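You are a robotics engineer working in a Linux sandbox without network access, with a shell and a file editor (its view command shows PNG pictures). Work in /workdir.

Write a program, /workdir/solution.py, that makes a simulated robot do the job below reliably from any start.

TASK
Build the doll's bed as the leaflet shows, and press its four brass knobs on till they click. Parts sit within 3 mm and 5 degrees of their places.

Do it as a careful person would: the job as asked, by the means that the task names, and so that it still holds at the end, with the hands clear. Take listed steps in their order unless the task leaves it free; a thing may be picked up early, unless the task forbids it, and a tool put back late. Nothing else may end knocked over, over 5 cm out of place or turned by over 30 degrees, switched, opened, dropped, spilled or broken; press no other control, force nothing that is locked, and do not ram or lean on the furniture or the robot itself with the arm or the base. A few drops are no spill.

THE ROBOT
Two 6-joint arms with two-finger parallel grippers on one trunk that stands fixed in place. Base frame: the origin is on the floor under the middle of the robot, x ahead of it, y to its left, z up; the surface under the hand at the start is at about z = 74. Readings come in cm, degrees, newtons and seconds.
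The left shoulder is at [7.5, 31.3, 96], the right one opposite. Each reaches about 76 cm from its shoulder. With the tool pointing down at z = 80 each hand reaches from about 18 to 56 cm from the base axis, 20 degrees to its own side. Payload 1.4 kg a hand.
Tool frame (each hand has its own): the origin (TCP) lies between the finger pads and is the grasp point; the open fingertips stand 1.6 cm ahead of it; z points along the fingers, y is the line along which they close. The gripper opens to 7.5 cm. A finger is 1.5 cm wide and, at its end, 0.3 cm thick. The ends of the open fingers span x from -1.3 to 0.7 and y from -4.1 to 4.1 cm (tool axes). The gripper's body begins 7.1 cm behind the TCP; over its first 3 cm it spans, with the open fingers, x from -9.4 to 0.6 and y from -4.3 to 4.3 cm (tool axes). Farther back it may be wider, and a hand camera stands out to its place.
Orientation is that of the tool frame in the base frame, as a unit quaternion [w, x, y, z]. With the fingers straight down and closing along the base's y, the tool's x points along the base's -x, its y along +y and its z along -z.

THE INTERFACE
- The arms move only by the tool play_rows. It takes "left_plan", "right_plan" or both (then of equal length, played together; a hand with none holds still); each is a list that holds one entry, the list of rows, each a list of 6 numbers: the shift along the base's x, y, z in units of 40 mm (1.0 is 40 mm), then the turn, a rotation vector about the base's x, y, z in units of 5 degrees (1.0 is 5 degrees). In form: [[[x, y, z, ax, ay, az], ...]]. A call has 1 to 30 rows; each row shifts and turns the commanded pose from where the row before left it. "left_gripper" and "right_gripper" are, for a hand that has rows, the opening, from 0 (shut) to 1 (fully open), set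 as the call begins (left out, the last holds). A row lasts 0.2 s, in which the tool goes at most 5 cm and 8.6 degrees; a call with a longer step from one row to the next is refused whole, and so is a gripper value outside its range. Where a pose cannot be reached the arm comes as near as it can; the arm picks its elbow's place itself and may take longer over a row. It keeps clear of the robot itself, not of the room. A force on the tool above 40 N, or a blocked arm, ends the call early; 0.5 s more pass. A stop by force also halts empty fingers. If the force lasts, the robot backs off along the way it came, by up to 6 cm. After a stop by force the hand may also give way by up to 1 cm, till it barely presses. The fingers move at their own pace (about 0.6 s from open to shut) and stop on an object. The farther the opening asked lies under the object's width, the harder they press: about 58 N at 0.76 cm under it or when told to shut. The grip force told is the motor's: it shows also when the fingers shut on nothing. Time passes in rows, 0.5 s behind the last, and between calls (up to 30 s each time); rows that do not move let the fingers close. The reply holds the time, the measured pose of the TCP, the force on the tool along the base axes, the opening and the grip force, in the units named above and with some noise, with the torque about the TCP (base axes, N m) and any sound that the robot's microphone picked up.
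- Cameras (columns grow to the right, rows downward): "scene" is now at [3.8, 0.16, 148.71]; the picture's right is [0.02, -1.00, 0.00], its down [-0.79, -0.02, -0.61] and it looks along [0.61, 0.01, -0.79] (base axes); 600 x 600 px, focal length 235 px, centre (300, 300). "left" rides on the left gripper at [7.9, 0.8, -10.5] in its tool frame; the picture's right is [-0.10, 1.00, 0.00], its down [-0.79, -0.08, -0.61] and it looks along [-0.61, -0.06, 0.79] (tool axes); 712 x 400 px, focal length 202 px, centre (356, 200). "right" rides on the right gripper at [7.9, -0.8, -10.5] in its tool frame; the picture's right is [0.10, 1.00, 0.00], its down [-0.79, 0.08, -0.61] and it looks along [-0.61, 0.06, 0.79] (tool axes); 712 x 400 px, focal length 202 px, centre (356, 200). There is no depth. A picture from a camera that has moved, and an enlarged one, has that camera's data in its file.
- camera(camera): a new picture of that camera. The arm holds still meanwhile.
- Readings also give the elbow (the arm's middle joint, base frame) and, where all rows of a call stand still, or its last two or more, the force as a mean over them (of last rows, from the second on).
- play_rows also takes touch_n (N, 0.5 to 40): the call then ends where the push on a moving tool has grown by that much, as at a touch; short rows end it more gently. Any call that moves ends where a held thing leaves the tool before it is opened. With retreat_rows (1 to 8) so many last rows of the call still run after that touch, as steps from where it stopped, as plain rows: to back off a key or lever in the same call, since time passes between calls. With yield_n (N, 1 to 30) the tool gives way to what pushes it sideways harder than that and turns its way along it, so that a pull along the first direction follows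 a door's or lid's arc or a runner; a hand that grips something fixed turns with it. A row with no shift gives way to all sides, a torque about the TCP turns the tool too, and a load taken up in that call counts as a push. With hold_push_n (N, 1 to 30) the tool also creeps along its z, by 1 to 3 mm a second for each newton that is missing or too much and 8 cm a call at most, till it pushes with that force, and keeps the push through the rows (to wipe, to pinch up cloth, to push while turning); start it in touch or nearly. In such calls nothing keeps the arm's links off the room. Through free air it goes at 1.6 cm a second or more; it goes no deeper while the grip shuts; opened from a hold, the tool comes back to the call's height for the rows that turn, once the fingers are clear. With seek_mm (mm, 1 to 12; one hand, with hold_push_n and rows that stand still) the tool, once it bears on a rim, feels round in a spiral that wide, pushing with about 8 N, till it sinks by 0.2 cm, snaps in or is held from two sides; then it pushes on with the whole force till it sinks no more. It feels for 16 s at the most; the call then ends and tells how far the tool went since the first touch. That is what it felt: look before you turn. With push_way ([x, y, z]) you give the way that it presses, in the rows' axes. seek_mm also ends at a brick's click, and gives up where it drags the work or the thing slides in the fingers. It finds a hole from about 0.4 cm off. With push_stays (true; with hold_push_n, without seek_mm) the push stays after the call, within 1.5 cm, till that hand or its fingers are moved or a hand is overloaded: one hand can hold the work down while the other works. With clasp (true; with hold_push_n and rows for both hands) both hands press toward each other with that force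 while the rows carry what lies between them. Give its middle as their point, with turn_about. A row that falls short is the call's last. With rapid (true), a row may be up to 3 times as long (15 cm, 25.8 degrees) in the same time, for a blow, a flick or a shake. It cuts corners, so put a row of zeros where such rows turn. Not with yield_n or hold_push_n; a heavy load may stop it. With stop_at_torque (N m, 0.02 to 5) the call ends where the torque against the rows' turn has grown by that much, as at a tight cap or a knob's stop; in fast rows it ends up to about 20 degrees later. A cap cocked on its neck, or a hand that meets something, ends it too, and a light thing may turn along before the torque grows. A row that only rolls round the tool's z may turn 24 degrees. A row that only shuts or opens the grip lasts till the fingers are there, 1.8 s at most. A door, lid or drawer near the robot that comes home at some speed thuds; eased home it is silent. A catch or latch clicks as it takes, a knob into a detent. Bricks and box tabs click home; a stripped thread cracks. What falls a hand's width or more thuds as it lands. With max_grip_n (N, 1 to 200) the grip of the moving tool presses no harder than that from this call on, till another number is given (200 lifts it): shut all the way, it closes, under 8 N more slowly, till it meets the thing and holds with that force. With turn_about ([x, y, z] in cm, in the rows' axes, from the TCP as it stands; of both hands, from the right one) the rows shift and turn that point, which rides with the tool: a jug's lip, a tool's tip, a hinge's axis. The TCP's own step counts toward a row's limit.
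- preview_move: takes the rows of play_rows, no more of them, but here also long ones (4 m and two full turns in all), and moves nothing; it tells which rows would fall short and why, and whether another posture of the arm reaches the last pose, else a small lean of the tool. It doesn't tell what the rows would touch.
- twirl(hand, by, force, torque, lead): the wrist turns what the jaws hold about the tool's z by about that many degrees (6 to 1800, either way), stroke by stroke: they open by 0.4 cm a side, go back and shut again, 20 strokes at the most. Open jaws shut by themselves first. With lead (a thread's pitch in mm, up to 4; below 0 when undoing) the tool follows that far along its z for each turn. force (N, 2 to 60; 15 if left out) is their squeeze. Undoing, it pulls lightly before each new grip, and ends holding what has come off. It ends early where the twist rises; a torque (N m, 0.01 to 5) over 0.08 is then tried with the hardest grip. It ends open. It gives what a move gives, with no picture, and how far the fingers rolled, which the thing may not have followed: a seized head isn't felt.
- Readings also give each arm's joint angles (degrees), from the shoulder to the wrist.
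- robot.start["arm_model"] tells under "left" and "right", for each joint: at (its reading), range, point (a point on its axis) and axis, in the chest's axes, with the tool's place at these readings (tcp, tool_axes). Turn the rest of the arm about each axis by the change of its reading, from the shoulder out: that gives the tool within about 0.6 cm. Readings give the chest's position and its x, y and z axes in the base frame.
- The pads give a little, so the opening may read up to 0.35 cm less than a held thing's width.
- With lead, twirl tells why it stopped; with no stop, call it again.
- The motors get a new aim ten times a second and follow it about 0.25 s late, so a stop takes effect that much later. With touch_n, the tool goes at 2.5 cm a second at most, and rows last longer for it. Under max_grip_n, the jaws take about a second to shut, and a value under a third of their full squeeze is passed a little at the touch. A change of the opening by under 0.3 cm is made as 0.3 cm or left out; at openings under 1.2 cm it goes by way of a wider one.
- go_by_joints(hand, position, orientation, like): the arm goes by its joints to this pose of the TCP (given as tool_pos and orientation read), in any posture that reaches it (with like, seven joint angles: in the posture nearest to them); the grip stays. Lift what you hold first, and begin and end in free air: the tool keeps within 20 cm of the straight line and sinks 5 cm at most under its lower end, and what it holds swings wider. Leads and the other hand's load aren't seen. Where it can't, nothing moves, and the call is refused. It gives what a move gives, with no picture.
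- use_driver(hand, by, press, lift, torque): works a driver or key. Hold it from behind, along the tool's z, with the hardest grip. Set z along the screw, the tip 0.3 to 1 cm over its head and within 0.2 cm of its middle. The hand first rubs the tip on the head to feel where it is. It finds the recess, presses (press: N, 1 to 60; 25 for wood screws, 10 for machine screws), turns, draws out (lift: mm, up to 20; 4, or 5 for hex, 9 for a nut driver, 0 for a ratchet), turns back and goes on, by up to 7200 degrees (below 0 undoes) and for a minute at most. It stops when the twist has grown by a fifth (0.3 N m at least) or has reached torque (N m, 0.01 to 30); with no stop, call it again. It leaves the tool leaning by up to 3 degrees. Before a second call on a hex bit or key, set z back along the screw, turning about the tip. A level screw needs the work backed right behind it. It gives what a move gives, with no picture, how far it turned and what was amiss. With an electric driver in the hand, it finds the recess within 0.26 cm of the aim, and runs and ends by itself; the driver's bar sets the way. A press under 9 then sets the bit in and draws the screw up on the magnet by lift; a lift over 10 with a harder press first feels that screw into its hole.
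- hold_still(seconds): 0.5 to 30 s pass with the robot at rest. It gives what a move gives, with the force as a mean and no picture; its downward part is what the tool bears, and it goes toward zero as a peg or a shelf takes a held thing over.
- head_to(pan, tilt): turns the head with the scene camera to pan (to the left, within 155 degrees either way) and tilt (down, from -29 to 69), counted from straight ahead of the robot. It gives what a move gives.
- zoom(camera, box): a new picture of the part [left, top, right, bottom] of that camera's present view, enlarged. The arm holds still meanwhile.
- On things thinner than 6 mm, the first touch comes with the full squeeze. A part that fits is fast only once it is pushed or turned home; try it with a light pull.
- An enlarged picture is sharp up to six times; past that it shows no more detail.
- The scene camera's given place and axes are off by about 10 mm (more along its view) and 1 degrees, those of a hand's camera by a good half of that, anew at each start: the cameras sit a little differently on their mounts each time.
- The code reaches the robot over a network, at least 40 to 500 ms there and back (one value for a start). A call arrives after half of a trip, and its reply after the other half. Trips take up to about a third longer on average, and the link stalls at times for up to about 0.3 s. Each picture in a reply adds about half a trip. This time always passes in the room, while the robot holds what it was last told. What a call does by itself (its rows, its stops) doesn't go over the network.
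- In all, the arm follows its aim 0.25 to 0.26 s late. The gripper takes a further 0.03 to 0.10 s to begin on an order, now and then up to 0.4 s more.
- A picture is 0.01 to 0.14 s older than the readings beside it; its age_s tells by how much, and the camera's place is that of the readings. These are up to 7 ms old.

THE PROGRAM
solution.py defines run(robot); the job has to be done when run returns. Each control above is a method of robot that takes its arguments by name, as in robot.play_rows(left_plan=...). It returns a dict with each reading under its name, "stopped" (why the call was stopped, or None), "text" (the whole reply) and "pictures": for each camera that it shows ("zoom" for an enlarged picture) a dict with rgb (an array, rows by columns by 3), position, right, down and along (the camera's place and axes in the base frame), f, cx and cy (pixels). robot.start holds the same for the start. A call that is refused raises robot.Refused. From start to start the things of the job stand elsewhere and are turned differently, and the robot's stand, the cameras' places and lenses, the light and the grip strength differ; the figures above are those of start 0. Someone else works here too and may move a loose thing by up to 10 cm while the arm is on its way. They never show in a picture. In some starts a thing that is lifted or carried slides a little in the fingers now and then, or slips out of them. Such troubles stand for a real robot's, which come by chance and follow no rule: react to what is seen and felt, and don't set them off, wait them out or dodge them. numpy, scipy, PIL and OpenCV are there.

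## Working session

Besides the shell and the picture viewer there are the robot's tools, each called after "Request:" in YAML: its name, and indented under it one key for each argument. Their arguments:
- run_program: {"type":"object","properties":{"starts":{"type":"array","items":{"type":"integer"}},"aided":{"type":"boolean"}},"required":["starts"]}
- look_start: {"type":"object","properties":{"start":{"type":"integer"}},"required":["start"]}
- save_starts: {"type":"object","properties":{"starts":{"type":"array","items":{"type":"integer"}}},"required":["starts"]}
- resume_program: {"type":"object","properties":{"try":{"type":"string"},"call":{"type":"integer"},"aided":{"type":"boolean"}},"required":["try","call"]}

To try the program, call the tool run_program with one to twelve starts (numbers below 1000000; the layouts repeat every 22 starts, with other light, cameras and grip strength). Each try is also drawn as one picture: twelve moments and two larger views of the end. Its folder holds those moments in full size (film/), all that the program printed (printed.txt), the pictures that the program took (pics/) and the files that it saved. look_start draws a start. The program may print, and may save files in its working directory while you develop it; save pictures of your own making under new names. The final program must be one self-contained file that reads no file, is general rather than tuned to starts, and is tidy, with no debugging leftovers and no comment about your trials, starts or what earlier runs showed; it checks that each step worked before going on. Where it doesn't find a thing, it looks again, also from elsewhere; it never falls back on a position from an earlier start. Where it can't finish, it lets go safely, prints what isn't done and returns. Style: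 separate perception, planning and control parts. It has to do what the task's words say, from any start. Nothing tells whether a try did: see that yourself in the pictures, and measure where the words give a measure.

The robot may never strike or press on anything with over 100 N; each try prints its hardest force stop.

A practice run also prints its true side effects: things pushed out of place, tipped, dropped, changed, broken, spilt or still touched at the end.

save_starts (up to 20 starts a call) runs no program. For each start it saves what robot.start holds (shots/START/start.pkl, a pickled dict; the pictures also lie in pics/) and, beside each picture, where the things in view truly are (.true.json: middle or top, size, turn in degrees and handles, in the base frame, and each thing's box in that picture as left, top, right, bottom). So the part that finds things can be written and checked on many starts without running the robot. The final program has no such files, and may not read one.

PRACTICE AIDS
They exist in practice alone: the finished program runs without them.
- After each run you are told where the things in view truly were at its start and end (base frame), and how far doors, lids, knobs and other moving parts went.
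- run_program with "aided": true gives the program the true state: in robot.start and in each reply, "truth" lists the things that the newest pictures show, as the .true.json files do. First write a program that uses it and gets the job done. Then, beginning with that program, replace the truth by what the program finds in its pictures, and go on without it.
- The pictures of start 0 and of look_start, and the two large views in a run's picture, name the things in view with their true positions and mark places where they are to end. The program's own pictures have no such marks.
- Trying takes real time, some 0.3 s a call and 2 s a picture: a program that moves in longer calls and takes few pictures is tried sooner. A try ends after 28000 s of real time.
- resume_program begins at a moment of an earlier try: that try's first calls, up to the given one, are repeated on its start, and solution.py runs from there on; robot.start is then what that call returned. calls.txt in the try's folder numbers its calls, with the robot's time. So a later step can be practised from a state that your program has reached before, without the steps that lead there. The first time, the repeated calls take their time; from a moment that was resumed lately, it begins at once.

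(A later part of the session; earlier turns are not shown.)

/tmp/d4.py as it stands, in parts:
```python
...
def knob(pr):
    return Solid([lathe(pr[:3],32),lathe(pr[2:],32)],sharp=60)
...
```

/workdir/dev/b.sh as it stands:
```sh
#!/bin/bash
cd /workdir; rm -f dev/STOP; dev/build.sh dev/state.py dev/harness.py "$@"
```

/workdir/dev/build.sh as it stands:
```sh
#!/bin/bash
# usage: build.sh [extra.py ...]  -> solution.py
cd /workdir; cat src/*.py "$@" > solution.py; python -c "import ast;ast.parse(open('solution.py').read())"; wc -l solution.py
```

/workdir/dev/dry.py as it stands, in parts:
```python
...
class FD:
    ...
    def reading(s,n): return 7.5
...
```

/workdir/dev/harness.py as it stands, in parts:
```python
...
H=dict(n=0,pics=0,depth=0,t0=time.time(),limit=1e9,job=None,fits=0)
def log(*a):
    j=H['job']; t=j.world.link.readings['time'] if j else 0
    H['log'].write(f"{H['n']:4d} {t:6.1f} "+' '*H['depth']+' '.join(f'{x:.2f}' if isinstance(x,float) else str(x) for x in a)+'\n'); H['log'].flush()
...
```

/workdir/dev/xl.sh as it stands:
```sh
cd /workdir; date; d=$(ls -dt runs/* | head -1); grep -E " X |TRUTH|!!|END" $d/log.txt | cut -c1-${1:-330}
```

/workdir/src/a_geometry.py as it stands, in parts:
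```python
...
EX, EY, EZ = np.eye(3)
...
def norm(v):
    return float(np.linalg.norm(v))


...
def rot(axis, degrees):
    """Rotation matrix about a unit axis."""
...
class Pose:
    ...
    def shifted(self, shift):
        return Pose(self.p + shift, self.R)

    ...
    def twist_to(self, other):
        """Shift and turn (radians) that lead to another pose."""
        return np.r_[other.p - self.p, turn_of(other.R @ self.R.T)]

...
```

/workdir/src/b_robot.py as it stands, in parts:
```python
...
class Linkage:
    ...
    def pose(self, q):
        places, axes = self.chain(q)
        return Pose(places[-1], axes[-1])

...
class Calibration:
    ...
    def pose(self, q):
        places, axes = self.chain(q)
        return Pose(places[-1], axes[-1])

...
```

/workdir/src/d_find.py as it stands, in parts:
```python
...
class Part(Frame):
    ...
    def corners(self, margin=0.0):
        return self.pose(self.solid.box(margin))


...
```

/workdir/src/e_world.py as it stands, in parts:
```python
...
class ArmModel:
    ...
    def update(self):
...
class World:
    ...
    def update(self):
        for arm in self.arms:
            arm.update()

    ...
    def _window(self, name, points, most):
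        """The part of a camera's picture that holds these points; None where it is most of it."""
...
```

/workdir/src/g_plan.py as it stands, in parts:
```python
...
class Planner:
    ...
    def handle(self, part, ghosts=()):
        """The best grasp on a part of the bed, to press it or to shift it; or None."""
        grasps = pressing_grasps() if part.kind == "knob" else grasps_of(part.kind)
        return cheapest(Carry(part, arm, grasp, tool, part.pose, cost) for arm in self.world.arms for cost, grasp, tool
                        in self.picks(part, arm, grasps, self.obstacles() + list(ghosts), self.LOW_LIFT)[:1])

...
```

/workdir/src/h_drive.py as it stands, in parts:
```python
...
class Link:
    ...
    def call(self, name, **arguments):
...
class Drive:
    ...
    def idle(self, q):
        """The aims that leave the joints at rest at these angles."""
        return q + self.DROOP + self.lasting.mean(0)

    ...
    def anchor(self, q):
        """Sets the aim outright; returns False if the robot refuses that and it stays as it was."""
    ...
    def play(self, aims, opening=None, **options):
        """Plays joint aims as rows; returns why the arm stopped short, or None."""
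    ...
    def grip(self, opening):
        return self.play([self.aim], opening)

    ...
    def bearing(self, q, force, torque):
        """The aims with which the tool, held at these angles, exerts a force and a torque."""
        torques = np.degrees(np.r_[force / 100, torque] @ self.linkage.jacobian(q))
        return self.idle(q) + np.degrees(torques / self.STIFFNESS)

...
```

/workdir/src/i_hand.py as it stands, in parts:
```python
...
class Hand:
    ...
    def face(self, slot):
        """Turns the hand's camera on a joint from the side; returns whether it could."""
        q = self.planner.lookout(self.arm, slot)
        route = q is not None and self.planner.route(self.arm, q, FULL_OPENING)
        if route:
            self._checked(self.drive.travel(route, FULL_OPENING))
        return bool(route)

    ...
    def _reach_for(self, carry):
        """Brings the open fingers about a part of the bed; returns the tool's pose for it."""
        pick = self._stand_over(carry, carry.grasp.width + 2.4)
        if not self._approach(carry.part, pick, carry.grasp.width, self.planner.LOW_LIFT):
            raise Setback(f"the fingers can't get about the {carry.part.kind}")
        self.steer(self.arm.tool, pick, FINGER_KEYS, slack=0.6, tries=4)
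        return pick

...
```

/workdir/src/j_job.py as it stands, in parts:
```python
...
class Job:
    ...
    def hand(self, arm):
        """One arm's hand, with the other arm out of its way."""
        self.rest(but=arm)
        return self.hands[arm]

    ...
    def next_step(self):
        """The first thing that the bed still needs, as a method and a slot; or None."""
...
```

```bash
cd /workdir && cat > dev/x_exec.py <<'EOF'

def experiment(job,cfg):
    g=dict(globals()); g.update(job=job,cfg=cfg)
    exec(open('/workdir/dev/exp.py').read(),globals().update(job=job,cfg=cfg) or globals())
    return H.get('out')
EOF
cat > dev/exp.py <<'EOF'
step,slot=job.next_step(); knob=slot.part; W=job.world; link=W.link
carry=job.planner.handle(knob); hand=job.hand(carry.arm); d=hand.drive
other=[h for h in job.hands.values() if h is not hand][0]
def look(tag,pic=True):
    W.update(); about=knob.corners(1.2)
    box_=W._window(other.arm.side,about,6)
    r=link.call('zoom',camera=other.arm.side,box=[int(v) for v in box_]); T=r.get('truth') or []; T=T['things'] if isinstance(T,dict) else T
    k=[t for t in T if 'knob' in t['name']]; k=min(k,key=lambda t:norm(np.array(t['centre'])-knob.middle)) if k else None
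    log('X TRUTH',tag,H['pics']-1,k and (k['centre'],k['tilt'],k['yaw']))
def state(tag,q,stopped):
    P=d.linkage.pose(q); P1=d.linkage.pose(d.q)
    log('X',tag,'dp',(P1((-.3,0,.5))-P((-.3,0,.5)))*10,'w',np.degrees(P.twist_to(P1)[3:]),'lead',d.aim-d.q,'F',d.reading('contact_force'),'T',d.reading('wrist_torque'),d.reading('width'),stopped and stopped[:40],link.clicks)
hand._reach_for(carry)
log('X face',other.face(slot)); look('before')
d.grip(0); q=d.q; look('gripped')
for n in (10,17,22):
    s=d.play([d.bearing(q,-1.15*n*EZ,np.zeros(3))]*3); state(n,q,s); look(n)
    if link.clicks: break
for k in range(6):
    if link.clicks: break
    M=rot(EZ,60*k)@EX*0.6
    s=d.play([d.bearing(q,-1.15*17*EZ,M)]*3); state(f'rock{k}',q,s); look(k)
d.anchor(d.idle(d.q)); state('off',q,None); look('off')
d.grip(4.2); look('open')
EOF
echo '{"resume":["035_start89",837],"limit":2800}' > dev/cfg.json; bash dev/b.sh dev/x_exec.py; sed -n 1,60p dev/state.py
```

```text
3352 solution.py
import pickle,time,traceback,os,json,glob
def _P(p): return (p.p.copy(),p.R.copy())
def snap(job):
    W=job.world; tags={id(W.bed):'bed',**{id(a.tool):a.side for a in W.arms},**{id(p):k for k,p in enumerate(W.parts)}}
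    def part(p): return dict(kind=p.kind,local=_P(p.local),parent=tags.get(id(p.parent)),doubt=p.doubt)
    idx=lambda p: W.parts.index(p) if p in W.parts else None
    cams={id(W.scene):'scene',**{id(a.camera):a.side for a in W.arms}}
    S=job.planner.slots
    return dict(scene=_P(W.scene.local),board=_P(W.board.local),bed=_P(W.bed.local),felt={cams[id(k)]:v for k,v in W.felt.items()},
        readings={k:v for k,v in W.link.readings.items() if k not in('pictures','arm_model')},clicked=[k for k,s in enumerate(S) if s.part in job.clicked],
        arms=[dict(cam=_P(a.camera.local),x=a.calibration.x.copy(),P=a.calibration.P.copy(),at=a.calibration.looked_at.copy(),aim=a.drive.aim.copy(),adrift=a.drive.adrift,lead=(a.drive.lasting.copy(),a.drive.passing.copy(),a.drive.learnt_at.copy()),
                   load=idx(job.hands[a].load),origin=job.hands[a].origin and _P(job.hands[a].origin),grasp=job.hands[a].grasp and (_P(job.hands[a].grasp.local),job.hands[a].grasp.width)) for a in W.arms],
        parts=[part(p) for p in W.parts],holder=W.holder and part(W.holder),site=S and _P(S[0].pose@Pose((0,-END_SPACING/2,0))),slots=[idx(s.part) for s in S])
def restore(job,s,readings=True):
    W=job.world; cams={'scene':W.scene,**{a.side:a.camera for a in W.arms}}
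    def part(d):
        p=Part(d['kind'],Pose(*d['local'])); p.doubt=d['doubt']; return p
    W.scene.local,W.board.local,W.bed.local=(Pose(*s[k]) for k in('scene','board','bed')); W.felt={cams[k]:v for k,v in s['felt'].items()}
    if readings: W.link.readings={**W.link.readings,**s['readings']}
    W.parts=[part(d) for d in s['parts']]; W.holder=s['holder'] and part(s['holder'])
    tags={'bed':W.bed,None:None,**{a.side:a.tool for a in W.arms},**dict(enumerate(W.parts))}
    for p,d in zip(W.parts,s['parts']): p.parent=tags[d['parent']]
    for a,d in zip(W.arms,s['arms']):
        a.camera.local=Pose(*d['cam']); c=a.calibration; n=len(d['x']); c.x=np.zeros(len(c.SPREAD)); c.P=np.diag(c.SPREAD**2)*.1; c.x[:n]=d['x']; c.P[:n,:n]=d['P']; c.looked_at=d['at'].copy(); a.drive.aim=d['aim']; a.drive.adrift=d.get('adrift',False)
        if isinstance(d['lead'],tuple): a.drive.lasting,a.drive.passing,a.drive.learnt_at=d['lead']
        h=job.hands[a]; h.taken_at=a.tool.pose; h.origin=d.get('origin') and Pose(*d['origin']); h.load=None if d['load'] is None else W.parts[d['load']]; h.grasp=d['grasp'] and Grasp(Pose(*d['grasp'][0]),d['grasp'][1],0)
    if s['site']:
        job.planner.slots=bed_slots(Pose(*s['site']))
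        for sl,k in zip(job.planner.slots,s['slots']):
            if k is not None: sl.part=W.parts[k]; sl.part.slot=sl
        job.clicked={job.planner.slots[k].part for k in s.get("clicked",[])}
    W.update()
class FakeRobot:
    Refused=RuntimeError
    def __init__(s,st): s.start=st
def records(d):
    out=[]
    with open(d+'/rec.pkl','rb') as f:
        while True:
            try: out.append(pickle.load(f))
            except Exception: return out
```

Request:
resume_program:
  try: "035_start89"
  call: 837
  aided: true

```text
start 89: the program ran to its end; ended at 1379 s after 36 calls; force stops 0; side effects: none; picture: runs/038_start89/film.png
truly, at the start (base frame, cm): short bed end middle [60.4, -25.1, 81.5], turned -85.0 degrees; side rail middle [52.5, 15.5, 76.4], turned 0.0 degrees; side rail middle [52.5, 20.2, 76.4], turned 0.0 degrees; bed slat middle [37.3, 31.8, 75.6], turned -112.0 degrees; bed slat middle [44.7, 31.0, 75.6], turned -90.0 degrees; bed slat middle [49.9, 31.0, 75.6], turned -90.0 degrees; bed slat middle [55.1, 31.0, 75.6], turned -90.0 degrees; bed slat middle [67.7, 29.1, 75.6], turned 85.0 degrees; tall heart panel middle [53.5, -41.0, 81.0], turned -90.0 degrees; short heart panel middle [53.5, -36.0, 78.5], turned -90.0 degrees; bed knob middle [41.4, -14.7, 76.0], turned 25.0 degrees; bed knob middle [34.4, -41.1, 75.1], turned 84.0 degrees; bed knob middle [56.9, -16.8, 76.0], turned 53.0 degrees; bed knob middle [44.5, -28.5, 76.0], turned 48.0 degrees; panel holder middle [53.5, -38.5, 76.3], turned -90.0 degrees
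truly, at the end (base frame, cm): short bed end middle [46.6, -18.7, 81.5], turned -88.0 degrees; side rail middle [40.5, -5.4, 80.9], turned -89.0 degrees; side rail middle [52.2, -5.1, 80.9], turned 91.0 degrees; bed slat middle [46.1, 4.3, 82.0], turned -178.0 degrees; bed slat middle [46.1, -0.5, 82.0], turned -178.0 degrees; bed slat middle [46.4, -10.0, 82.0], turned -178.0 degrees; bed slat middle [46.5, -14.9, 82.0], turned -178.0 degrees; bed slat middle [46.3, -5.2, 82.0], turned 2.0 degrees; tall heart panel middle [46.1, 8.2, 87.9], turned -88.0 degrees; short heart panel middle [46.7, -18.7, 85.4], turned -88.0 degrees; bed knob middle [38.4, -35.1, 76.0], turned 80.0 degrees; bed knob middle [34.4, -41.1, 75.1], turned 84.0 degrees; bed knob middle [54.6, 8.5, 92.9], turned -157.0 degrees; bed knob middle [44.6, -28.6, 76.0], turned -41.0 degrees; tall bed end middle [46.0, 8.2, 83.5], turned -88.0 degrees; green felt board middle [54.0, -5.0, 74.4], turned -90.0 degrees
None calls 873 pics 17 real 1647 cpu 3
```

```bash
cd /workdir && bash dev/xl.sh 260; ls runs/038_start89/pics | head -40; cat dev/mont.py | head -20
```

```text
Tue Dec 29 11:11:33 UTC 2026
 848 1355.3 X face True
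 849 1355.3 X TRUTH before 4 ([54.5, 8.4, 92.9], 0, -157.0)
 851 1357.2 X TRUTH gripped 5 ([54.5, 8.4, 92.9], 0, -157.0)
 852 1359.3 X 10 dp [-1.59 -0.03 -3.29] w [ 0.    0.66 -0.19] lead [-0.07  3.69  2.45  5.58  1.59 -0.25] F [-0.9, -0.1, 9.2] T [-0.04, -0.07, -0.03] 2.06 None 0
 853 1359.3 X TRUTH 10 6 ([54.5, 8.4, 92.9], 0, -157.0)
 854 1361.4 X 17 dp [-3.44 -0.   -5.83] w [ 0.09  1.22 -0.34] lead [-0.05  6.52  4.25  9.41  2.77 -0.37] F [1.9, 0.2, 18.3] T [-0.03, 0.05, -0.06] 2.06 None 0
 855 1361.4 X TRUTH 17 7 ([54.5, 8.4, 92.9], 0, -157.0)
 856 1363.4 X 22 dp [-5.24  0.58 -9.34] w [ 0.29  1.75 -0.45] lead [-0.05  8.52  5.22 12.32  3.66 -0.49] F [1.5, -0.3, 22.7] T [-0.01, 0.0, -0.07] 2.06 None 0
 857 1363.4 X TRUTH 22 8 ([54.5, 8.5, 92.9], 0, -157.0)
 858 1365.4 X rock0 dp [-3.95  1.8  -7.17] w [ 0.77  1.34 -0.58] lead [-0.06  6.7   4.24 11.    0.52  1.12] F [2.5, -1.6, 18.6] T [-0.28, -0.02, 0.02] 2.06 None 0
 859 1365.4 X TRUTH 0 9 ([54.5, 8.5, 92.9], 0, -157.0)
 860 1367.4 X rock1 dp [-5.23  1.54 -8.15] w [ 0.64  1.65 -0.68] lead [-0.05  6.98  4.26 12.74  2.75  0.29] F [2.3, -2.3, 18.5] T [-0.09, -0.14, 0.01] 2.06 None 0
 861 1367.4 X TRUTH 1 10 ([54.5, 8.5, 92.9], 0, -157.0)
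 862 1369.5 X rock2 dp [-5.07 -1.22 -7.25] w [-0.15  1.51 -0.26] lead [ 0.06  6.77  4.24 11.19  5.06 -0.89] F [1.4, 0.0, 19.0] T [0.0, -0.23, -0.03] 2.06 None 0
 863 1369.5 X TRUTH 2 11 ([54.5, 8.4, 92.9], 0, -157.0)
 864 1371.5 X rock3 dp [-3.83 -1.93 -5.93] w [-0.87  1.29  0.38] lead [-0.05  6.35  4.    7.85  4.98 -1.24] F [3.0, -0.9, 18.2] T [0.17, 0.04, 0.01] 2.04 None 0
 865 1371.5 X TRUTH 3 12 ([54.5, 8.4, 92.9], 1, -156.0)
 866 1373.5 X rock4 dp [-2.38 -1.53 -5.26] w [-0.94  0.98  0.54] lead [-0.12  6.14  3.79  6.31  2.6  -0.34] F [3.3, -1.7, 18.1] T [0.01, 0.18, -0.06] 2.04 None 0
 867 1373.5 X TRUTH 4 13 ([54.5, 8.4, 92.9], 1, -156.0)
 868 1375.3 X rock5 dp [-3.04  0.15 -5.52] w [0.01 0.93 0.32] lead [0.01 6.36 3.9  7.76 0.7  1.12] F [3.0, -0.6, 17.5] T [-0.14, 0.2, 0.0] 2.04 None 0
 869 1375.3 X TRUTH 5 14 ([54.5, 8.5, 92.9], 0, -157.0)
 870 1377.0 X off dp [ 0.12 -0.14 -0.71] w [-0.29 -0.09  0.63] lead [-0.08 -0.01 -0.04  0.49  0.28  0.04] F [-1.0, 1.4, 0.1] T [0.0, 0.14, 0.0] 2.04 None 0
 871 1377.0 X TRUTH off 15 ([54.5, 8.5, 92.9], 0, -157.0)
 873 1378.7 X TRUTH open 16 ([54.6, 8.5, 92.9], 0, -157.0)
 873 1378.7 END None
899_zoom.json
899_zoom.png
902_left.json
902_left.png
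903_zoom.json
903_zoom.png
904_zoom.json
904_zoom.png
905_zoom.json
905_zoom.png
911_zoom.json
911_zoom.png
913_zoom.json
913_zoom.png
915_zoom.json
915_zoom.png
917_zoom.json
917_zoom.png
919_zoom.json
919_zoom.png
921_zoom.json
921_zoom.png
923_zoom.json
923_zoom.png
925_zoom.json
925_zoom.png
927_zoom.json
927_zoom.png
929_zoom.json
929_zoom.png
931_zoom.json
931_zoom.png
933_zoom.json
933_zoom.png
935_zoom.json
935_zoom.png
import sys
from PIL import Image, ImageDraw
# usage: mont.py out cols [r] files...   (r rotates hand pictures by 180)
out=sys.argv[1]; cols=int(sys.argv[2]); fs=sys.argv[3:]; rot=False; sc=1
if fs[0]=='r': rot=True; fs=fs[1:]
if fs[0].startswith('s='): sc=float(fs[0][2:]); fs=fs[1:]
ims=[Image.open(f).convert('RGB') for f in fs]
ims=[i.rotate(180) if rot and i.width!=i.height else i for i in ims]
if sc!=1: ims=[i.resize((int(i.width*sc),int(i.height*sc)),Image.LANCZOS) for i in ims]
w=max(i.width for i in ims);h=max(i.height for i in ims)
W=Image.new('RGB',(w*cols,h*((len(ims)+cols-1)//cols)))
for k,i in enumerate(ims):
    ImageDraw.Draw(i).text((3,3),fs[k].split('/')[-1],fill=(255,255,0)); W.paste(i,((k%cols)*w,(k//cols)*h))
W.save(out)
```

```bash
cd /workdir/runs/038_start89/pics && python /workdir/dev/mont.py /tmp/m.png 2 911_zoom.png 913_zoom.png 919_zoom.png 935_zoom.png; ls | tail -5
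```

```text
931_zoom.png
933_zoom.json
933_zoom.png
935_zoom.json
935_zoom.png
```

View /tmp/m.png

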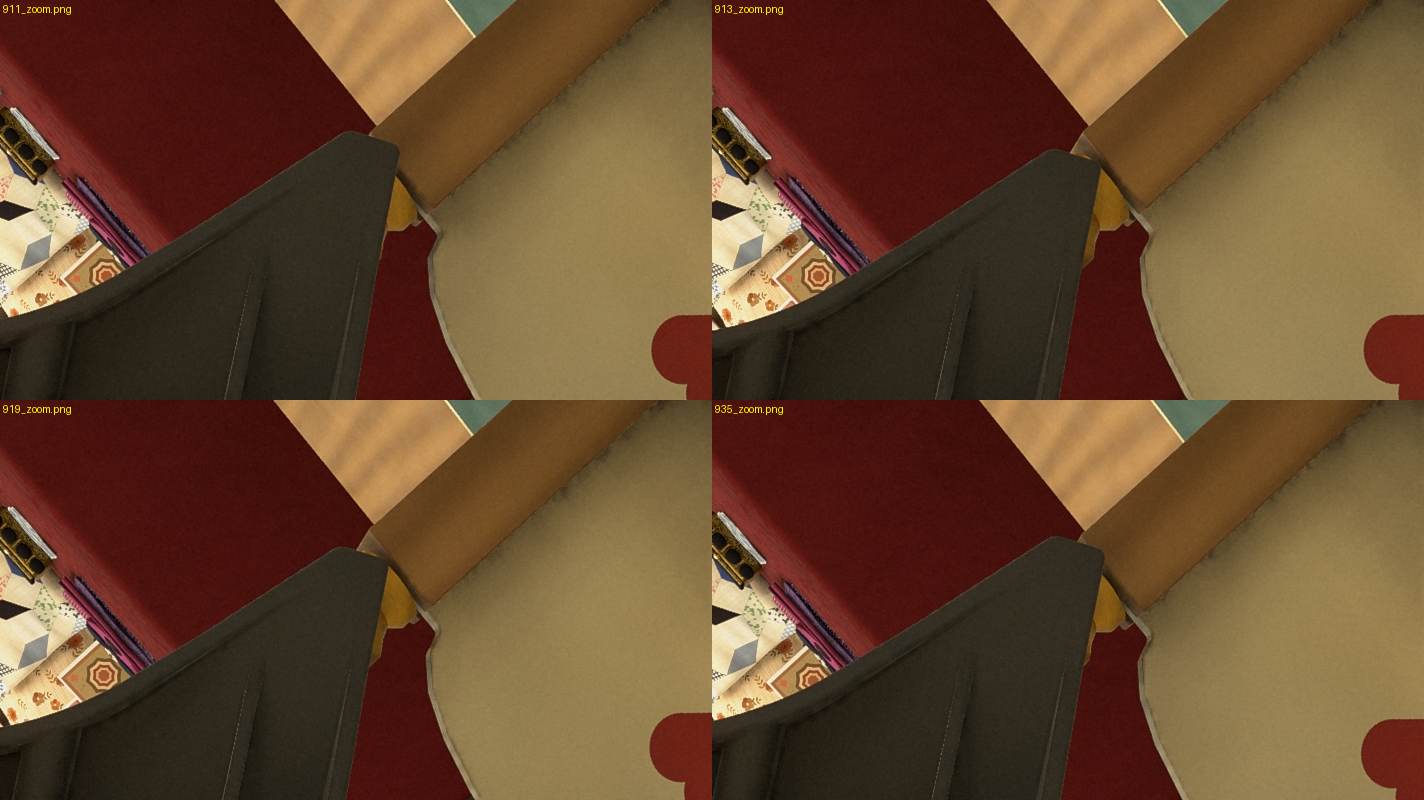

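```bash
cd /workdir && cat > dev/exp.py <<'EOF'
step,slot=job.next_step(); knob=slot.part; W=job.world; link=W.link
carry=job.planner.handle(knob); hand=job.hand(carry.arm); d=hand.drive
def state(tag,q,stopped):
    P=d.linkage.pose(q); P1=d.linkage.pose(d.q)
    log('X',tag,'dp',(P1((-.3,0,.5))-P((-.3,0,.5)))*10,'w',np.degrees(P.twist_to(P1)[3:]),'lead',d.aim-d.q,'F',d.reading('contact_force'),'T',d.reading('wrist_torque'),d.reading('width'),stopped and stopped[:40],link.clicks)
carry.pick=carry.pick.shifted(EZ*0.45)
hand._reach_for(carry)
d.grip(0); q=d.q
for n in (10,14,17,20,22):
    s=d.play([d.bearing(q,-1.15*n*EZ,np.zeros(3))]*3); state(n,q,s)
    if link.clicks or s: break
for n in (26,30,34,38):
    if link.clicks or s: break
    s=d.play([d.bearing(q,-1.15*n*EZ,np.zeros(3))]*2+[d.bearing(q,-1.15*15*EZ,np.zeros(3))]); state(f'surge{n}',q,s)
d.anchor(d.idle(d.q)); state('off',q,None)
d.grip(4.2)
EOF
grep -n "class Carry" -A12 src/g_plan.py
```

```text
7:class Carry:
8-    """One pick and put: the tool's pose at the pick, and the part's pose when let go."""
9-
10-    def __init__(self, part, arm, grasp, pick, release, cost):
11-        self.part, self.arm, self.grasp, self.pick, self.release = part, arm, grasp, pick, release
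12-        self.cost, self.settled = cost, None
13-
14-
15-def cheapest(carries):
16-    return min((carry for carry in carries if carry), key=lambda carry: carry.cost, default=None)
17-
18-
19-def gap_between(part, bodies):
```

Request:
resume_program:
  try: "035_start89"
  call: 837
  aided: true

```text
start 89: the program ran to its end; ended at 1362 s after 19 calls; force stops 0; side effects: none; picture: runs/039_start89/film.png
truly, at the start (base frame, cm): short bed end middle [60.4, -25.1, 81.5], turned -85.0 degrees; side rail middle [52.5, 15.5, 76.4], turned 0.0 degrees; side rail middle [52.5, 20.2, 76.4], turned 0.0 degrees; bed slat middle [37.3, 31.8, 75.6], turned -112.0 degrees; bed slat middle [44.7, 31.0, 75.6], turned -90.0 degrees; bed slat middle [49.9, 31.0, 75.6], turned -90.0 degrees; bed slat middle [55.1, 31.0, 75.6], turned -90.0 degrees; bed slat middle [67.7, 29.1, 75.6], turned 85.0 degrees; tall heart panel middle [53.5, -41.0, 81.0], turned -90.0 degrees; short heart panel middle [53.5, -36.0, 78.5], turned -90.0 degrees; bed knob middle [41.4, -14.7, 76.0], turned 25.0 degrees; bed knob middle [34.4, -41.1, 75.1], turned 84.0 degrees; bed knob middle [56.9, -16.8, 76.0], turned 53.0 degrees; bed knob middle [44.5, -28.5, 76.0], turned 48.0 degrees; panel holder middle [53.5, -38.5, 76.3], turned -90.0 degrees
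truly, at the end (base frame, cm): short bed end middle [46.6, -18.7, 81.5], turned -88.0 degrees; side rail middle [40.5, -5.4, 80.9], turned -89.0 degrees; side rail middle [52.2, -5.1, 80.9], turned 91.0 degrees; bed slat middle [46.1, 4.3, 82.0], turned -178.0 degrees; bed slat middle [46.1, -0.5, 82.0], turned -178.0 degrees; bed slat middle [46.4, -10.0, 82.0], turned -178.0 degrees; bed slat middle [46.5, -14.9, 82.0], turned -179.0 degrees; bed slat middle [46.3, -5.2, 82.0], turned 2.0 degrees; tall heart panel middle [46.1, 8.2, 87.9], turned -88.0 degrees; short heart panel middle [46.7, -18.7, 85.4], turned -88.0 degrees; bed knob middle [38.4, -35.1, 76.0], turned 80.0 degrees; bed knob middle [34.4, -41.1, 75.1], turned 84.0 degrees; bed knob middle [54.5, 8.4, 92.8], turned -157.0 degrees; bed knob middle [44.6, -28.6, 76.0], turned -41.0 degrees; tall bed end middle [46.0, 8.2, 83.5], turned -88.0 degrees; green felt board middle [54.0, -5.0, 74.4], turned -90.0 degrees
None calls 856 pics 4 real 50 cpu 2
```

```bash
cd /workdir && bash dev/xl.sh 260
```

```text
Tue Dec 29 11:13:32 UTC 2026
 848 1349.7 X 10 dp [-2.3  -0.63 -3.44] w [ 0.03  0.75 -0.28] lead [ 0.01  3.72  2.44  5.47  1.66 -0.26] F [-1.0, 1.7, 8.9] T [-0.08, -0.09, -0.05] 2.02 None 0
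 849 1351.2 X 14 dp [-3.99 -1.05 -4.84] w [ 0.13  1.16 -0.44] lead [ 0.09  5.34  3.51  7.52  2.37 -0.33] F [1.1, -1.9, 15.2] T [-0.06, 0.07, -0.11] 2.02 None 0
 850 1352.6 X 17 dp [-4.44  0.37 -6.74] w [ 0.27  1.46 -0.37] lead [-0.03  6.52  4.18  9.21  2.96 -0.41] F [3.0, -1.2, 18.8] T [-0.02, 0.08, -0.03] 2.02 None 0
 851 1354.1 X 20 dp [-5.83  0.04 -8.81] w [ 0.43  1.76 -0.51] lead [ 0.07  7.72  4.77 10.93  3.57 -0.49] F [1.4, -0.3, 20.2] T [-0.04, 0.0, -0.07] 2.02 None 0
 852 1355.5 X 22 dp [-5.73  0.73 -9.41] w [ 0.42  1.83 -0.42] lead [-0.01  8.54  5.26 12.13  3.95 -0.5 ] F [3.9, -1.9, 23.3] T [0.02, 0.04, -0.07] 2.02 None 0
 853 1357.3 X surge26 dp [-3.11  1.22 -5.78] w [ 0.14  1.21 -0.15] lead [-0.17  5.73  3.66  8.2   2.58 -0.31] F [-4.0, 4.0, 12.9] T [-0.07, -0.15, -0.02] 2.02 None 0
 854 1359.2  !! play_rows stopped in row 5 (left hand): the arm was blocked; the commanded pose is now the measured one heard: snap | stopped in row 5 (left hand): the arm was blocked; the commanded pose is now the measured one
 854 1359.2 X surge30 dp [-0.61  0.38 -3.02] w [-0.07  0.49  0.13] lead [0. 0. 0. 0. 0. 0.] F [0.6, -0.2, 3.8] T [-0.02, 0.06, 0.05] 2.02 stopped in row 5 (left hand): the arm wa 1
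 855 1360.2 X off dp [ 0.    0.64 -1.7 ] w [-0.15  0.27  0.31] lead [-0.07 -0.18 -0.18  0.02  0.07  0.02] F [2.0, -1.1, 0.0] T [0.0, -0.12, -0.03] 2.02 None 1
 856 1361.5 END None
```

```bash
cd /workdir && awk '/---- press near knob of the tall end/{f=1} /---- fill near knob of the short/{f=0} f' runs/035_start89/log.txt | grep -E "PRESS|grip|bear|!!|CONFIRM|steered|FIT" | cut -c1-200 | head -48; grep "CONFIRM.*near knob of the tall" runs/035_start89/log.txt | cut -c1-220
```

```text
1134 1816.4  PRESS (37.92,8.22,93.24 y2.2 t0.7) left lean 10
1138 1821.3   FIT#179 v3 q0.87 | bed 0.03,0.0 | tool 0.06,0.2 | T(46.47,8.56,74.90 y2.0 t0.0) S[-0.12  0.  ] 0.0  1.1s
1140 1827.7   grip 0.00 -> 2.08
1141 1828.8    bear lead [ 0.13  3.54  2.34 -0.36 -0.07 -0.12] dq [-0.19  0.18  0.08  0.   -0.06 -0.1 ] F [4.2, -2.2, 15.2] None
1142 1832.4    bear lead [-0.02  4.17  2.51 -0.2  -0.38  0.28] dq [-0.04  0.15  0.32 -0.21  0.24 -0.52] F [3.0, -1.4, 17.3] None
1143 1836.0    bear lead [ 0.08  5.53  2.94 -0.04 -0.28  0.01] dq [-0.14 -0.    0.7  -0.49  0.11 -0.3 ] F [3.6, -1.7, 22.1] None
1144 1839.7    bear lead [ 0.11  6.42  3.24 -0.13 -0.21  0.16] dq [-0.17  0.01  1.02 -0.48  0.03 -0.48] F [3.0, -2.1, 25.9] None
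1145 1843.3    bear lead [ 0.11  7.07  3.68 -0.11 -0.35  0.07] dq [-0.17  0.12  1.08 -0.58  0.15 -0.43] F [0.9, 0.3, 27.1] None
1146 1847.1    bear lead [ 0.17  7.34  4.09 -0.13 -0.3  -0.18] dq [-0.24  0.61  1.18 -0.63  0.08 -0.21] F [-0.6, 0.6, 28.4] None
1147 1850.7    bear lead [ 0.06  8.24  4.6  -0.12 -0.5  -0.21] dq [-0.12  0.61  1.28 -0.73  0.26 -0.21] F [2.7, -2.3, 34.1] None
1148 1851.9   bear lead [-0.15  0.73  0.35 -0.09 -0.04 -0.09] dq [-0.03 -0.35  0.7  -0.63  0.26 -0.18] F [-0.6, 0.9, 3.0]
1149 1853.2   grip 4.20 -> 4.16
1150 1855.2  PRESSED 1
1153 1855.2  FIT#180 v3 q0.88 | bed 0.06,0.1 | tool 0.04,0.1 | T(46.44,8.54,74.90 y1.8 t0.0) S[ 0.04 -0.01] 0.2  1.1s
1153 1855.2  PRESS (37.97,8.27,93.18 y2.4 t0.3) left lean 10
1157 1859.2   FIT#181 v3 q0.87 | bed 0.05,0.0 | tool 0.08,0.2 | T(46.44,8.56,74.90 y1.7 t0.0) S[ 0.05 -0.01] 0.2  1.1s
1159 1865.8   grip 0.00 -> 2.06
1160 1866.9    bear lead [-0.11  3.54  2.26 -0.28 -0.56 -0.14] dq [ 0.06  0.19  0.16 -0.08  0.03  0.02] F [1.9, -1.3, 12.7] None
1161 1870.7     !! play_rows None heard: snap
1161 1870.7    bear lead [ 0.15  4.14  2.46 -0.15  0.2  -0.37] dq [-0.21  0.18  0.36 -0.26 -0.79  0.23] F [1.0, -1.5, 16.7] None
1162 1871.8     !! go_by_joints None heard: pop
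1162 1871.8   bear lead [-0.03  0.02 -0.15 -0.   -0.02 -0.05] dq [-0.24 -0.06  0.28 -0.23 -0.82  0.23] F [-2.9, 2.3, -0.1]
1163 1873.2   grip 4.20 -> 4.16
1164 1875.3  PRESSED 1
1167 1875.3  FIT#182 v3 q0.87 | bed 0.05,0.1 | tool 0.03,0.0 | T(46.44,8.54,74.90 y1.7 t0.0) S[ 0.06 -0.  ] 0.3  1.1s
1167 1875.3  PRESS (37.95,8.28,93.20 y1.7 t0.3) left lean 10
1171 1879.5   FIT#183 v3 q0.88 | bed 0.06,0.0 | tool 0.03,0.0 | T(46.44,8.54,74.90 y1.8 t0.0) S[ 0.03 -0.01] 0.2  1.1s
1173 1886.2   steered 1 [-0.   0.1  0.5  0.1  0.1  0.  -0.2  0.1  0.5]
1174 1888.2   grip 0.00 -> 2.06
1175 1889.2    bear lead [-0.12  3.53  2.33 -0.37 -0.49 -0.16] dq [ 0.06  0.2   0.12 -0.    0.08  0.01] F [-2.3, 1.9, 12.2] None
1176 1892.8     !! play_rows None heard: snap
1176 1892.8    bear lead [-0.02  4.02  2.5  -0.18 -0.66 -0.56] dq [-0.03  0.3   0.34 -0.25  0.2   0.4 ] F [2.6, -1.9, 19.9] None
1177 1893.9   bear lead [-0.14 -0.02 -0.09 -0.05 -0.13 -0.09] dq [ 0.05  0.11  0.23 -0.19  0.29  0.43] F [-0.3, 0.4, 0.4]
1178 1895.2   grip 4.20 -> 4.24
1179 1897.3  PRESSED 2
1182 1897.3  FIT#184 v3 q0.87 | bed 0.07,0.1 | tool 0.06,0.1 | T(46.45,8.52,74.90 y1.8 t0.0) S[ 0.01 -0.02] 0.2  1.2s
1131 1801.5    CONFIRM True near knob of the tall end (37.92,8.22,93.24 y2.2 t0.7) slot (37.85,8.21,93.16 y2.2 t0.0) T[37.9, 7.9, 92.9] y156.0 t0 d[-0.02 -0.32 -0.04]
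```

```bash
cd /workdir && awk '/---- press far knob of the tall end/{f=1} /---- fill far knob of the short/{f=0} f' runs/035_start104/log.txt | grep -E "PRESS|grip|bear|!!|CONFIRM|steered" | cut -c1-200 | head -60; grep "CONFIRM.*far knob of the tall" runs/035_start104/log.txt | cut -c1-220
```

```text
 737 1062.7  PRESS (50.59,-3.16,93.19 y-0.4 t1.6) right lean 28
 745 1072.9   steered 1 [-0.6  0.5 -0.3 -0.1  0.1 -0.  -0.6  0.5 -0.3]
 746 1074.0   grip 0.00 -> 2.06
 747 1075.1    bear lead [-0.11  4.91  2.76  5.62 -1.25  0.01] dq [ 0.13  0.13  0.46 -0.04 -0.21 -0.04] F [5.3, 3.8, 16.2] None
 748 1078.6    bear lead [-0.31  5.93  2.6   6.8  -2.17 -0.89] dq [ 0.33 -0.1   1.12 -0.37  0.48  0.86] F [1.0, 1.0, 17.9] None
 749 1082.1    bear lead [-0.3   7.45  3.25  8.51 -2.94 -0.58] dq [ 0.33  0.01  1.52 -0.35  0.79  0.53] F [-0.8, 0.4, 21.8] None
 750 1085.6    bear lead [-0.35  8.48  3.95  9.86 -3.35 -0.83] dq [ 0.37  0.2   1.61 -0.39  0.86  0.77] F [-1.8, -1.6, 25.1] None
 751 1089.1    bear lead [-0.4   9.02  4.47 11.13 -3.65 -0.52] dq [ 0.42  0.69  1.74 -0.58  0.87  0.45] F [1.1, 0.9, 27.4] None
 752 1090.7     !! play_rows stopped in row 5 (right hand): the arm was blocked (hand on something outside); the commanded pose is now the measured one stopped in row 5 (right hand): the arm was block
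 752 1090.7    bear lead [0. 0. 0. 0. 0. 0.] dq [ 0.3  -0.35  1.21 -1.01  0.78  0.55] F [-0.2, 1.0, 3.8] stopped in row 5 (right hand): the arm was blocked (hand on something outside); the commanded p
 753 1091.6   bear lead [ 0.   -0.16 -0.11 -0.11 -0.15 -0.  ] dq [ 0.32 -0.46  1.12 -0.98  0.99  0.57] F [2.6, 1.8, 1.5]
 754 1092.7   grip 4.20 -> 4.16
 755 1094.6  PRESSED 0
 759 1094.6  PRESS (50.66,-3.25,93.25 y-1.0 t0.8) right lean 26
 766 1103.6   steered 1 [-0.4 -0.2 -0.5 -0.  -0.2 -0.  -0.4 -0.2 -0.4]
 767 1105.2   grip 0.00 -> 2.03
 768 1106.3    bear lead [ 0.06  4.79  2.84  4.67 -1.32  0.08] dq [-0.04  0.25  0.28  0.04 -0.22 -0.01] F [2.0, 0.6, 14.1] None
 769 1110.0    bear lead [ 0.22  5.9   2.63  5.9  -0.96 -0.53] dq [-0.2  -0.07  0.99 -0.47 -0.82  0.6 ] F [3.8, 2.2, 18.8] None
 770 1113.7    bear lead [ 0.17  7.53  3.34  7.35 -1.38 -0.57] dq [-0.14 -0.07  1.29 -0.45 -0.9   0.66] F [-3.3, -1.5, 20.4] None
 771 1117.4    bear lead [ 0.16  8.66  3.69  8.55 -1.85 -0.41] dq [-0.14  0.03  1.7  -0.56 -0.79  0.5 ] F [-1.5, -0.8, 24.5] None
 772 1121.1    bear lead [ 0.18  9.11  4.32  9.46 -1.87 -0.07] dq [-0.16  0.59  1.69 -0.55 -1.08  0.18] F [-2.6, -2.1, 26.8] None
 773 1122.4     !! play_rows stopped in row 3 (right hand): the arm was blocked (hand on something outside); the commanded pose is now the measured one stopped in row 3 (right hand): the arm was block
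 773 1122.4    bear lead [0. 0. 0. 0. 0. 0.] dq [-0.11 -0.42  1.19 -1.1  -0.78 -0.87] F [-0.1, -0.4, 3.8] stopped in row 3 (right hand): the arm was blocked (hand on something outside); the commanded 
 774 1123.3   bear lead [ 0.03 -0.23 -0.01 -0.07 -0.03  0.05] dq [-0.12 -0.47  1.03 -1.11 -0.69 -0.9 ] F [-7.3, -5.7, 1.0]
 775 1125.2   grip 4.20 -> 4.22
 776 1127.1  PRESSED 0
 780 1127.1  PRESS (50.79,-3.27,93.21 y-0.9 t0.9) right lean 26
 787 1136.0   grip 0.00 -> 2.03
 788 1137.1    bear lead [-0.06  4.78  2.95  4.64 -1.2   0.12] dq [ 0.09  0.24  0.23  0.2  -0.24 -0.07] F [2.2, 0.7, 13.2] None
 789 1140.7     !! play_rows None heard: snap
 789 1140.7    bear lead [-0.04  5.51  3.25  5.6  -1.39  0.26] dq [ 0.07  0.31  0.42 -0.02 -0.28 -0.22] F [4.5, 3.8, 18.1] None
 790 1141.7     !! go_by_joints None heard: pop
 790 1141.7   bear lead [-0.03  0.01  0.17 -0.02 -0.23  0.02] dq [ 0.12  0.    0.11 -0.09  0.02 -0.22] F [-2.0, -1.1, 1.0]
 791 1142.8   grip 4.20 -> 4.22
 792 1144.7  PRESSED 0
 796 1144.7  PRESS (50.81,-3.27,93.21 y-0.8 t0.8) right lean 26
 805 1156.0   steered 3 [ 0.5 -0.3  1.1  0.1 -0.2  0.   0.8 -0.3  1.1]
 806 1157.5   steered 1 [ 0.1 -0.1  0.2  0.  -0.1  0.   0.6 -0.1  0.3]
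 807 1158.6   grip 0.00 -> 2.06
 808 1159.9    bear lead [ 0.01  5.21  2.2   5.41 -1.41  0.08] dq [ 0.01 -0.16  0.98 -0.52 -0.29  0.04] F [6.6, 4.7, 17.2] None
 809 1163.6     !! play_rows None heard: snap
 809 1163.6    bear lead [ 0.05  6.03  2.25  6.41 -1.89 -0.58] dq [-0.03 -0.18  1.42 -0.77 -0.07  0.71] F [0.5, 0.6, 17.8] None
 810 1164.5   bear lead [-0.02 -0.01  0.01  0.16 -0.2  -0.05] dq [ 0.02 -0.45  1.26 -1.01  0.2   0.79] F [-3.7, -3.2, -0.3]
 811 1166.1   grip 4.20 -> 4.26
 812 1168.0  PRESSED 1
 823 1181.3   steered 2 [-0.3 -0.1 -0.  -0.  -0.1 -0.  -0.5 -0.1  0. ]
 824 1182.6   grip 0.00 -> 0.54
 848 1206.4   grip 3.39 -> 3.42
 852 1208.5  CONFIRM True short panel (41.71,-30.16,82.29 y-1.0 t0.3) slot (41.73,-30.10,82.35 y-1.0 t0.0) T[41.2, -29.6, 85.4] y-90.0 t0 d[-0.5   0.55  0.07]
 736 1054.8    CONFIRM True far knob of the tall end (50.59,-3.16,93.19 y-0.4 t1.6) slot (50.63,-3.19,93.16 y-0.4 t0.0) T[49.8, -2.6, 92.9] y-146.0 t0 d[-0.79  0.56  0.01]
```

```bash
cd /workdir && cat > dev/exp.py <<'EOF'
step,slot=job.next_step(); knob=slot.part; W=job.world; link=W.link
carry=job.planner.handle(knob); hand=job.hand(carry.arm); d=hand.drive
def state(tag,q,stopped):
    P=d.linkage.pose(q); P1=d.linkage.pose(d.q)
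    log('X',tag,'dp',(P1((-.3,0,.5))-P((-.3,0,.5)))*10,'w',np.degrees(P.twist_to(P1)[3:]),'lead',d.aim-d.q,'F',d.reading('contact_force'),'T',d.reading('wrist_torque'),d.reading('width'),stopped and stopped[:60],link.clicks)
hand._reach_for(carry)
d.grip(0); q=d.q
for n in (27,30,33,36,40,46,52):
    s=d.play([d.bearing(q,-n*EZ,np.zeros(3))]); state(f'surge{n}',q,s)
    d.anchor(d.idle(d.q)); state('off',q,None)
d.grip(4.2)
EOF
```

```text
(no output)
```

Request:
resume_program:
  try: "035_start89"
  call: 837

```text
start 89: the program ran to its end; ended at 1380 s after 29 calls; force stops 0; side effects: none; picture: runs/040_start89/film.png
truly, at the start (base frame, cm): short bed end middle [60.4, -25.1, 81.5], turned -85.0 degrees; side rail middle [52.5, 15.5, 76.4], turned 0.0 degrees; side rail middle [52.5, 20.2, 76.4], turned 0.0 degrees; bed slat middle [37.3, 31.8, 75.6], turned -112.0 degrees; bed slat middle [44.7, 31.0, 75.6], turned -90.0 degrees; bed slat middle [49.9, 31.0, 75.6], turned -90.0 degrees; bed slat middle [55.1, 31.0, 75.6], turned -90.0 degrees; bed slat middle [67.7, 29.1, 75.6], turned 85.0 degrees; tall heart panel middle [53.5, -41.0, 81.0], turned -90.0 degrees; short heart panel middle [53.5, -36.0, 78.5], turned -90.0 degrees; bed knob middle [41.4, -14.7, 76.0], turned 25.0 degrees; bed knob middle [34.4, -41.1, 75.1], turned 84.0 degrees; bed knob middle [56.9, -16.8, 76.0], turned 53.0 degrees; bed knob middle [44.5, -28.5, 76.0], turned 48.0 degrees; panel holder middle [53.5, -38.5, 76.3], turned -90.0 degrees
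truly, at the end (base frame, cm): short bed end middle [46.6, -18.7, 81.5], turned -88.0 degrees; side rail middle [40.5, -5.4, 80.9], turned -89.0 degrees; side rail middle [52.2, -5.1, 80.9], turned 91.0 degrees; bed slat middle [46.1, 4.3, 82.0], turned -178.0 degrees; bed slat middle [46.1, -0.5, 82.0], turned -178.0 degrees; bed slat middle [46.4, -10.0, 82.0], turned -178.0 degrees; bed slat middle [46.5, -14.9, 82.0], turned -179.0 degrees; bed slat middle [46.3, -5.2, 82.0], turned 2.0 degrees; tall heart panel middle [46.1, 8.2, 87.9], turned -88.0 degrees; short heart panel middle [46.7, -18.7, 85.4], turned -88.0 degrees; bed knob middle [38.4, -35.1, 76.0], turned 80.0 degrees; bed knob middle [34.4, -41.1, 75.1], turned 84.0 degrees; bed knob middle [54.5, 8.5, 92.8], turned -162.0 degrees; bed knob middle [44.6, -28.6, 76.0], turned -41.0 degrees; tall bed end middle [46.0, 8.2, 83.5], turned -88.0 degrees; green felt board middle [54.0, -5.0, 74.4], turned -90.0 degrees
None calls 866 pics 4 real 88 cpu 2
```

```bash
cd /workdir && bash dev/xl.sh 290
```

```text
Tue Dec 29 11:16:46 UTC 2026
 852 1357.2  !! play_rows stopped in row 4 (left hand): the arm was blocked; the commanded pose is now the measured one stopped in row 4 (left hand): the arm was blocked; the commanded pose is now the measured one
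 852 1357.2 X surge27 dp [-0.85 -1.35 -1.4 ] w [-0.03  0.11 -0.17] lead [0. 0. 0. 0. 0. 0.] F [0.0, -1.0, 3.7] T [0.07, 0.14, -0.02] 2.02 stopped in row 4 (left hand): the arm was blocked; the comma 0
 853 1358.2 X off dp [-0.48 -1.67  0.04] w [-0.02 -0.14 -0.15] lead [ 0.02 -0.18 -0.16  0.01  0.11 -0.07] F [-0.8, 0.6, -0.3] T [-0.04, 0.06, 0.0] 2.02 None 0
 854 1360.8  !! play_rows stopped in row 5 (left hand): the arm was blocked; the commanded pose is now the measured one stopped in row 5 (left hand): the arm was blocked; the commanded pose is now the measured one
 854 1360.8 X surge30 dp [-1.18 -1.57 -1.85] w [ 0.03  0.4  -0.24] lead [0. 0. 0. 0. 0. 0.] F [0.0, 0.4, 4.3] T [0.08, 0.13, -0.01] 2.02 stopped in row 5 (left hand): the arm was blocked; the comma 0
 855 1361.9 X off dp [-0.43 -1.34 -0.38] w [ 0.05  0.14 -0.13] lead [-0.04 -0.22 -0.1  -0.02  0.14 -0.06] F [-5.0, 3.0, 0.5] T [-0.03, -0.07, 0.02] 2.02 None 0
 856 1364.1  !! play_rows stopped in row 5 (left hand): the arm was blocked (hand on something outside); the commanded pose is now the measured one heard: snap | stopped in row 5 (left hand): the arm was blocked (hand on something outside); the commanded pose is now the measured one
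 856 1364.1 X surge33 dp [-1.34 -1.49 -3.02] w [ 0.05  0.58 -0.18] lead [0. 0. 0. 0. 0. 0.] F [-0.1, -1.3, 3.9] T [0.15, 0.12, 0.03] 2.04 stopped in row 5 (left hand): the arm was blocked (hand on s 1
 857 1365.2  !! go_by_joints None heard: pop
 857 1365.2 X off dp [-0.56 -1.57 -0.94] w [ 0.03  0.22 -0.1 ] lead [-0.01 -0.15 -0.12  0.03  0.15 -0.06] F [-4.2, 2.4, 0.6] T [-0.11, 0.0, -0.02] 2.02 None 0
 858 1367.4  !! play_rows stopped in row 5 (left hand): the arm was blocked (hand on something outside); the commanded pose is now the measured one stopped in row 5 (left hand): the arm was blocked (hand on something outside); the commanded pose is now the measured one
 858 1367.4 X surge36 dp [-0.97 -1.69 -2.47] w [-0.06  0.4  -0.15] lead [0. 0. 0. 0. 0. 0.] F [-1.7, 0.1, 4.5] T [0.11, 0.14, 0.03] 2.04 stopped in row 5 (left hand): the arm was blocked (hand on s 0
 859 1368.6 X off dp [-0.26 -1.18 -0.82] w [-0.01  0.1  -0.03] lead [-0.05 -0.15 -0.2   0.03  0.18 -0.08] F [1.7, 0.2, 0.4] T [0.02, 0.03, 0.0] 2.02 None 0
 860 1370.9  !! play_rows stopped in row 6 (left hand): the arm was blocked (hand on something outside); the commanded pose is now the measured one stopped in row 6 (left hand): the arm was blocked (hand on something outside); the commanded pose is now the measured one
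 860 1370.9 X surge40 dp [-1.12 -1.97 -2.53] w [-0.08  0.38 -0.17] lead [0. 0. 0. 0. 0. 0.] F [-0.4, 0.3, 4.9] T [0.1, 0.16, 0.03] 2.04 stopped in row 6 (left hand): the arm was blocked (hand on s 0
 861 1372.0 X off dp [-0.21 -1.35 -0.96] w [-0.03  0.06 -0.04] lead [-0.07 -0.17 -0.18  0.06  0.18 -0.09] F [0.9, 0.4, 1.5] T [-0.05, 0.02, 0.0] 2.02 None 0
 862 1374.2  !! play_rows stopped in row 7 (left hand): the arm was blocked (hand on something outside); the commanded pose is now the measured one stopped in row 7 (left hand): the arm was blocked (hand on something outside); the commanded pose is now the measured one
 862 1374.2 X surge46 dp [-1.75 -1.77 -3.44] w [-0.05  0.59 -0.23] lead [0. 0. 0. 0. 0. 0.] F [-0.2, -0.7, 4.2] T [0.15, 0.09, 0.05] 2.04 stopped in row 7 (left hand): the arm was blocked (hand on s 0
 863 1375.3 X off dp [-0.36 -1.67 -0.97] w [-0.05  0.06 -0.06] lead [-0.02 -0.13 -0.12  0.16  0.28 -0.05] F [-4.8, 2.2, 0.8] T [-0.07, -0.1, -0.01] 2.02 None 0
 864 1377.7  !! play_rows stopped in row 8 (left hand): the arm was blocked (hand on something outside); the commanded pose is now the measured one stopped in row 8 (left hand): the arm was blocked (hand on something outside); the commanded pose is now the measured one
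 864 1377.7 X surge52 dp [-1.08 -1.73 -2.71] w [-0.09  0.34 -0.16] lead [0. 0. 0. 0. 0. 0.] F [-0.8, -0.3, 4.6] T [0.11, 0.13, 0.04] 2.04 stopped in row 8 (left hand): the arm was blocked (hand on s 0
 865 1378.8 X off dp [-0.32 -1.33 -1.12] w [-0.04  0.05 -0.04] lead [-0.04 -0.18 -0.14  0.01  0.18 -0.08] F [-5.8, 2.8, -1.0] T [-0.07, -0.07, 0.02] 2.02 None 0
 866 1380.1   !! play_rows None heard: snap
 866 1380.1 END None
```

```bash
cd /workdir && cat runs/*/log.txt | grep -o "heard:[^|]*" | sed 's/ *$//' | sort | uniq -c | sort -rn | head -20; grep -l "heard: pop" runs/*/log.txt | tr '\n' ' '
```

```text
    233 heard: snap
     13 heard: pop
      9 heard: thud
runs/019_start12/log.txt runs/022_start18/log.txt runs/025_start47/log.txt runs/026_start58/log.txt runs/026_start60/log.txt runs/027_start20/log.txt runs/027_start60/log.txt runs/035_start104/log.txt runs/035_start89/log.txt runs/040_start89/log.txt 
```

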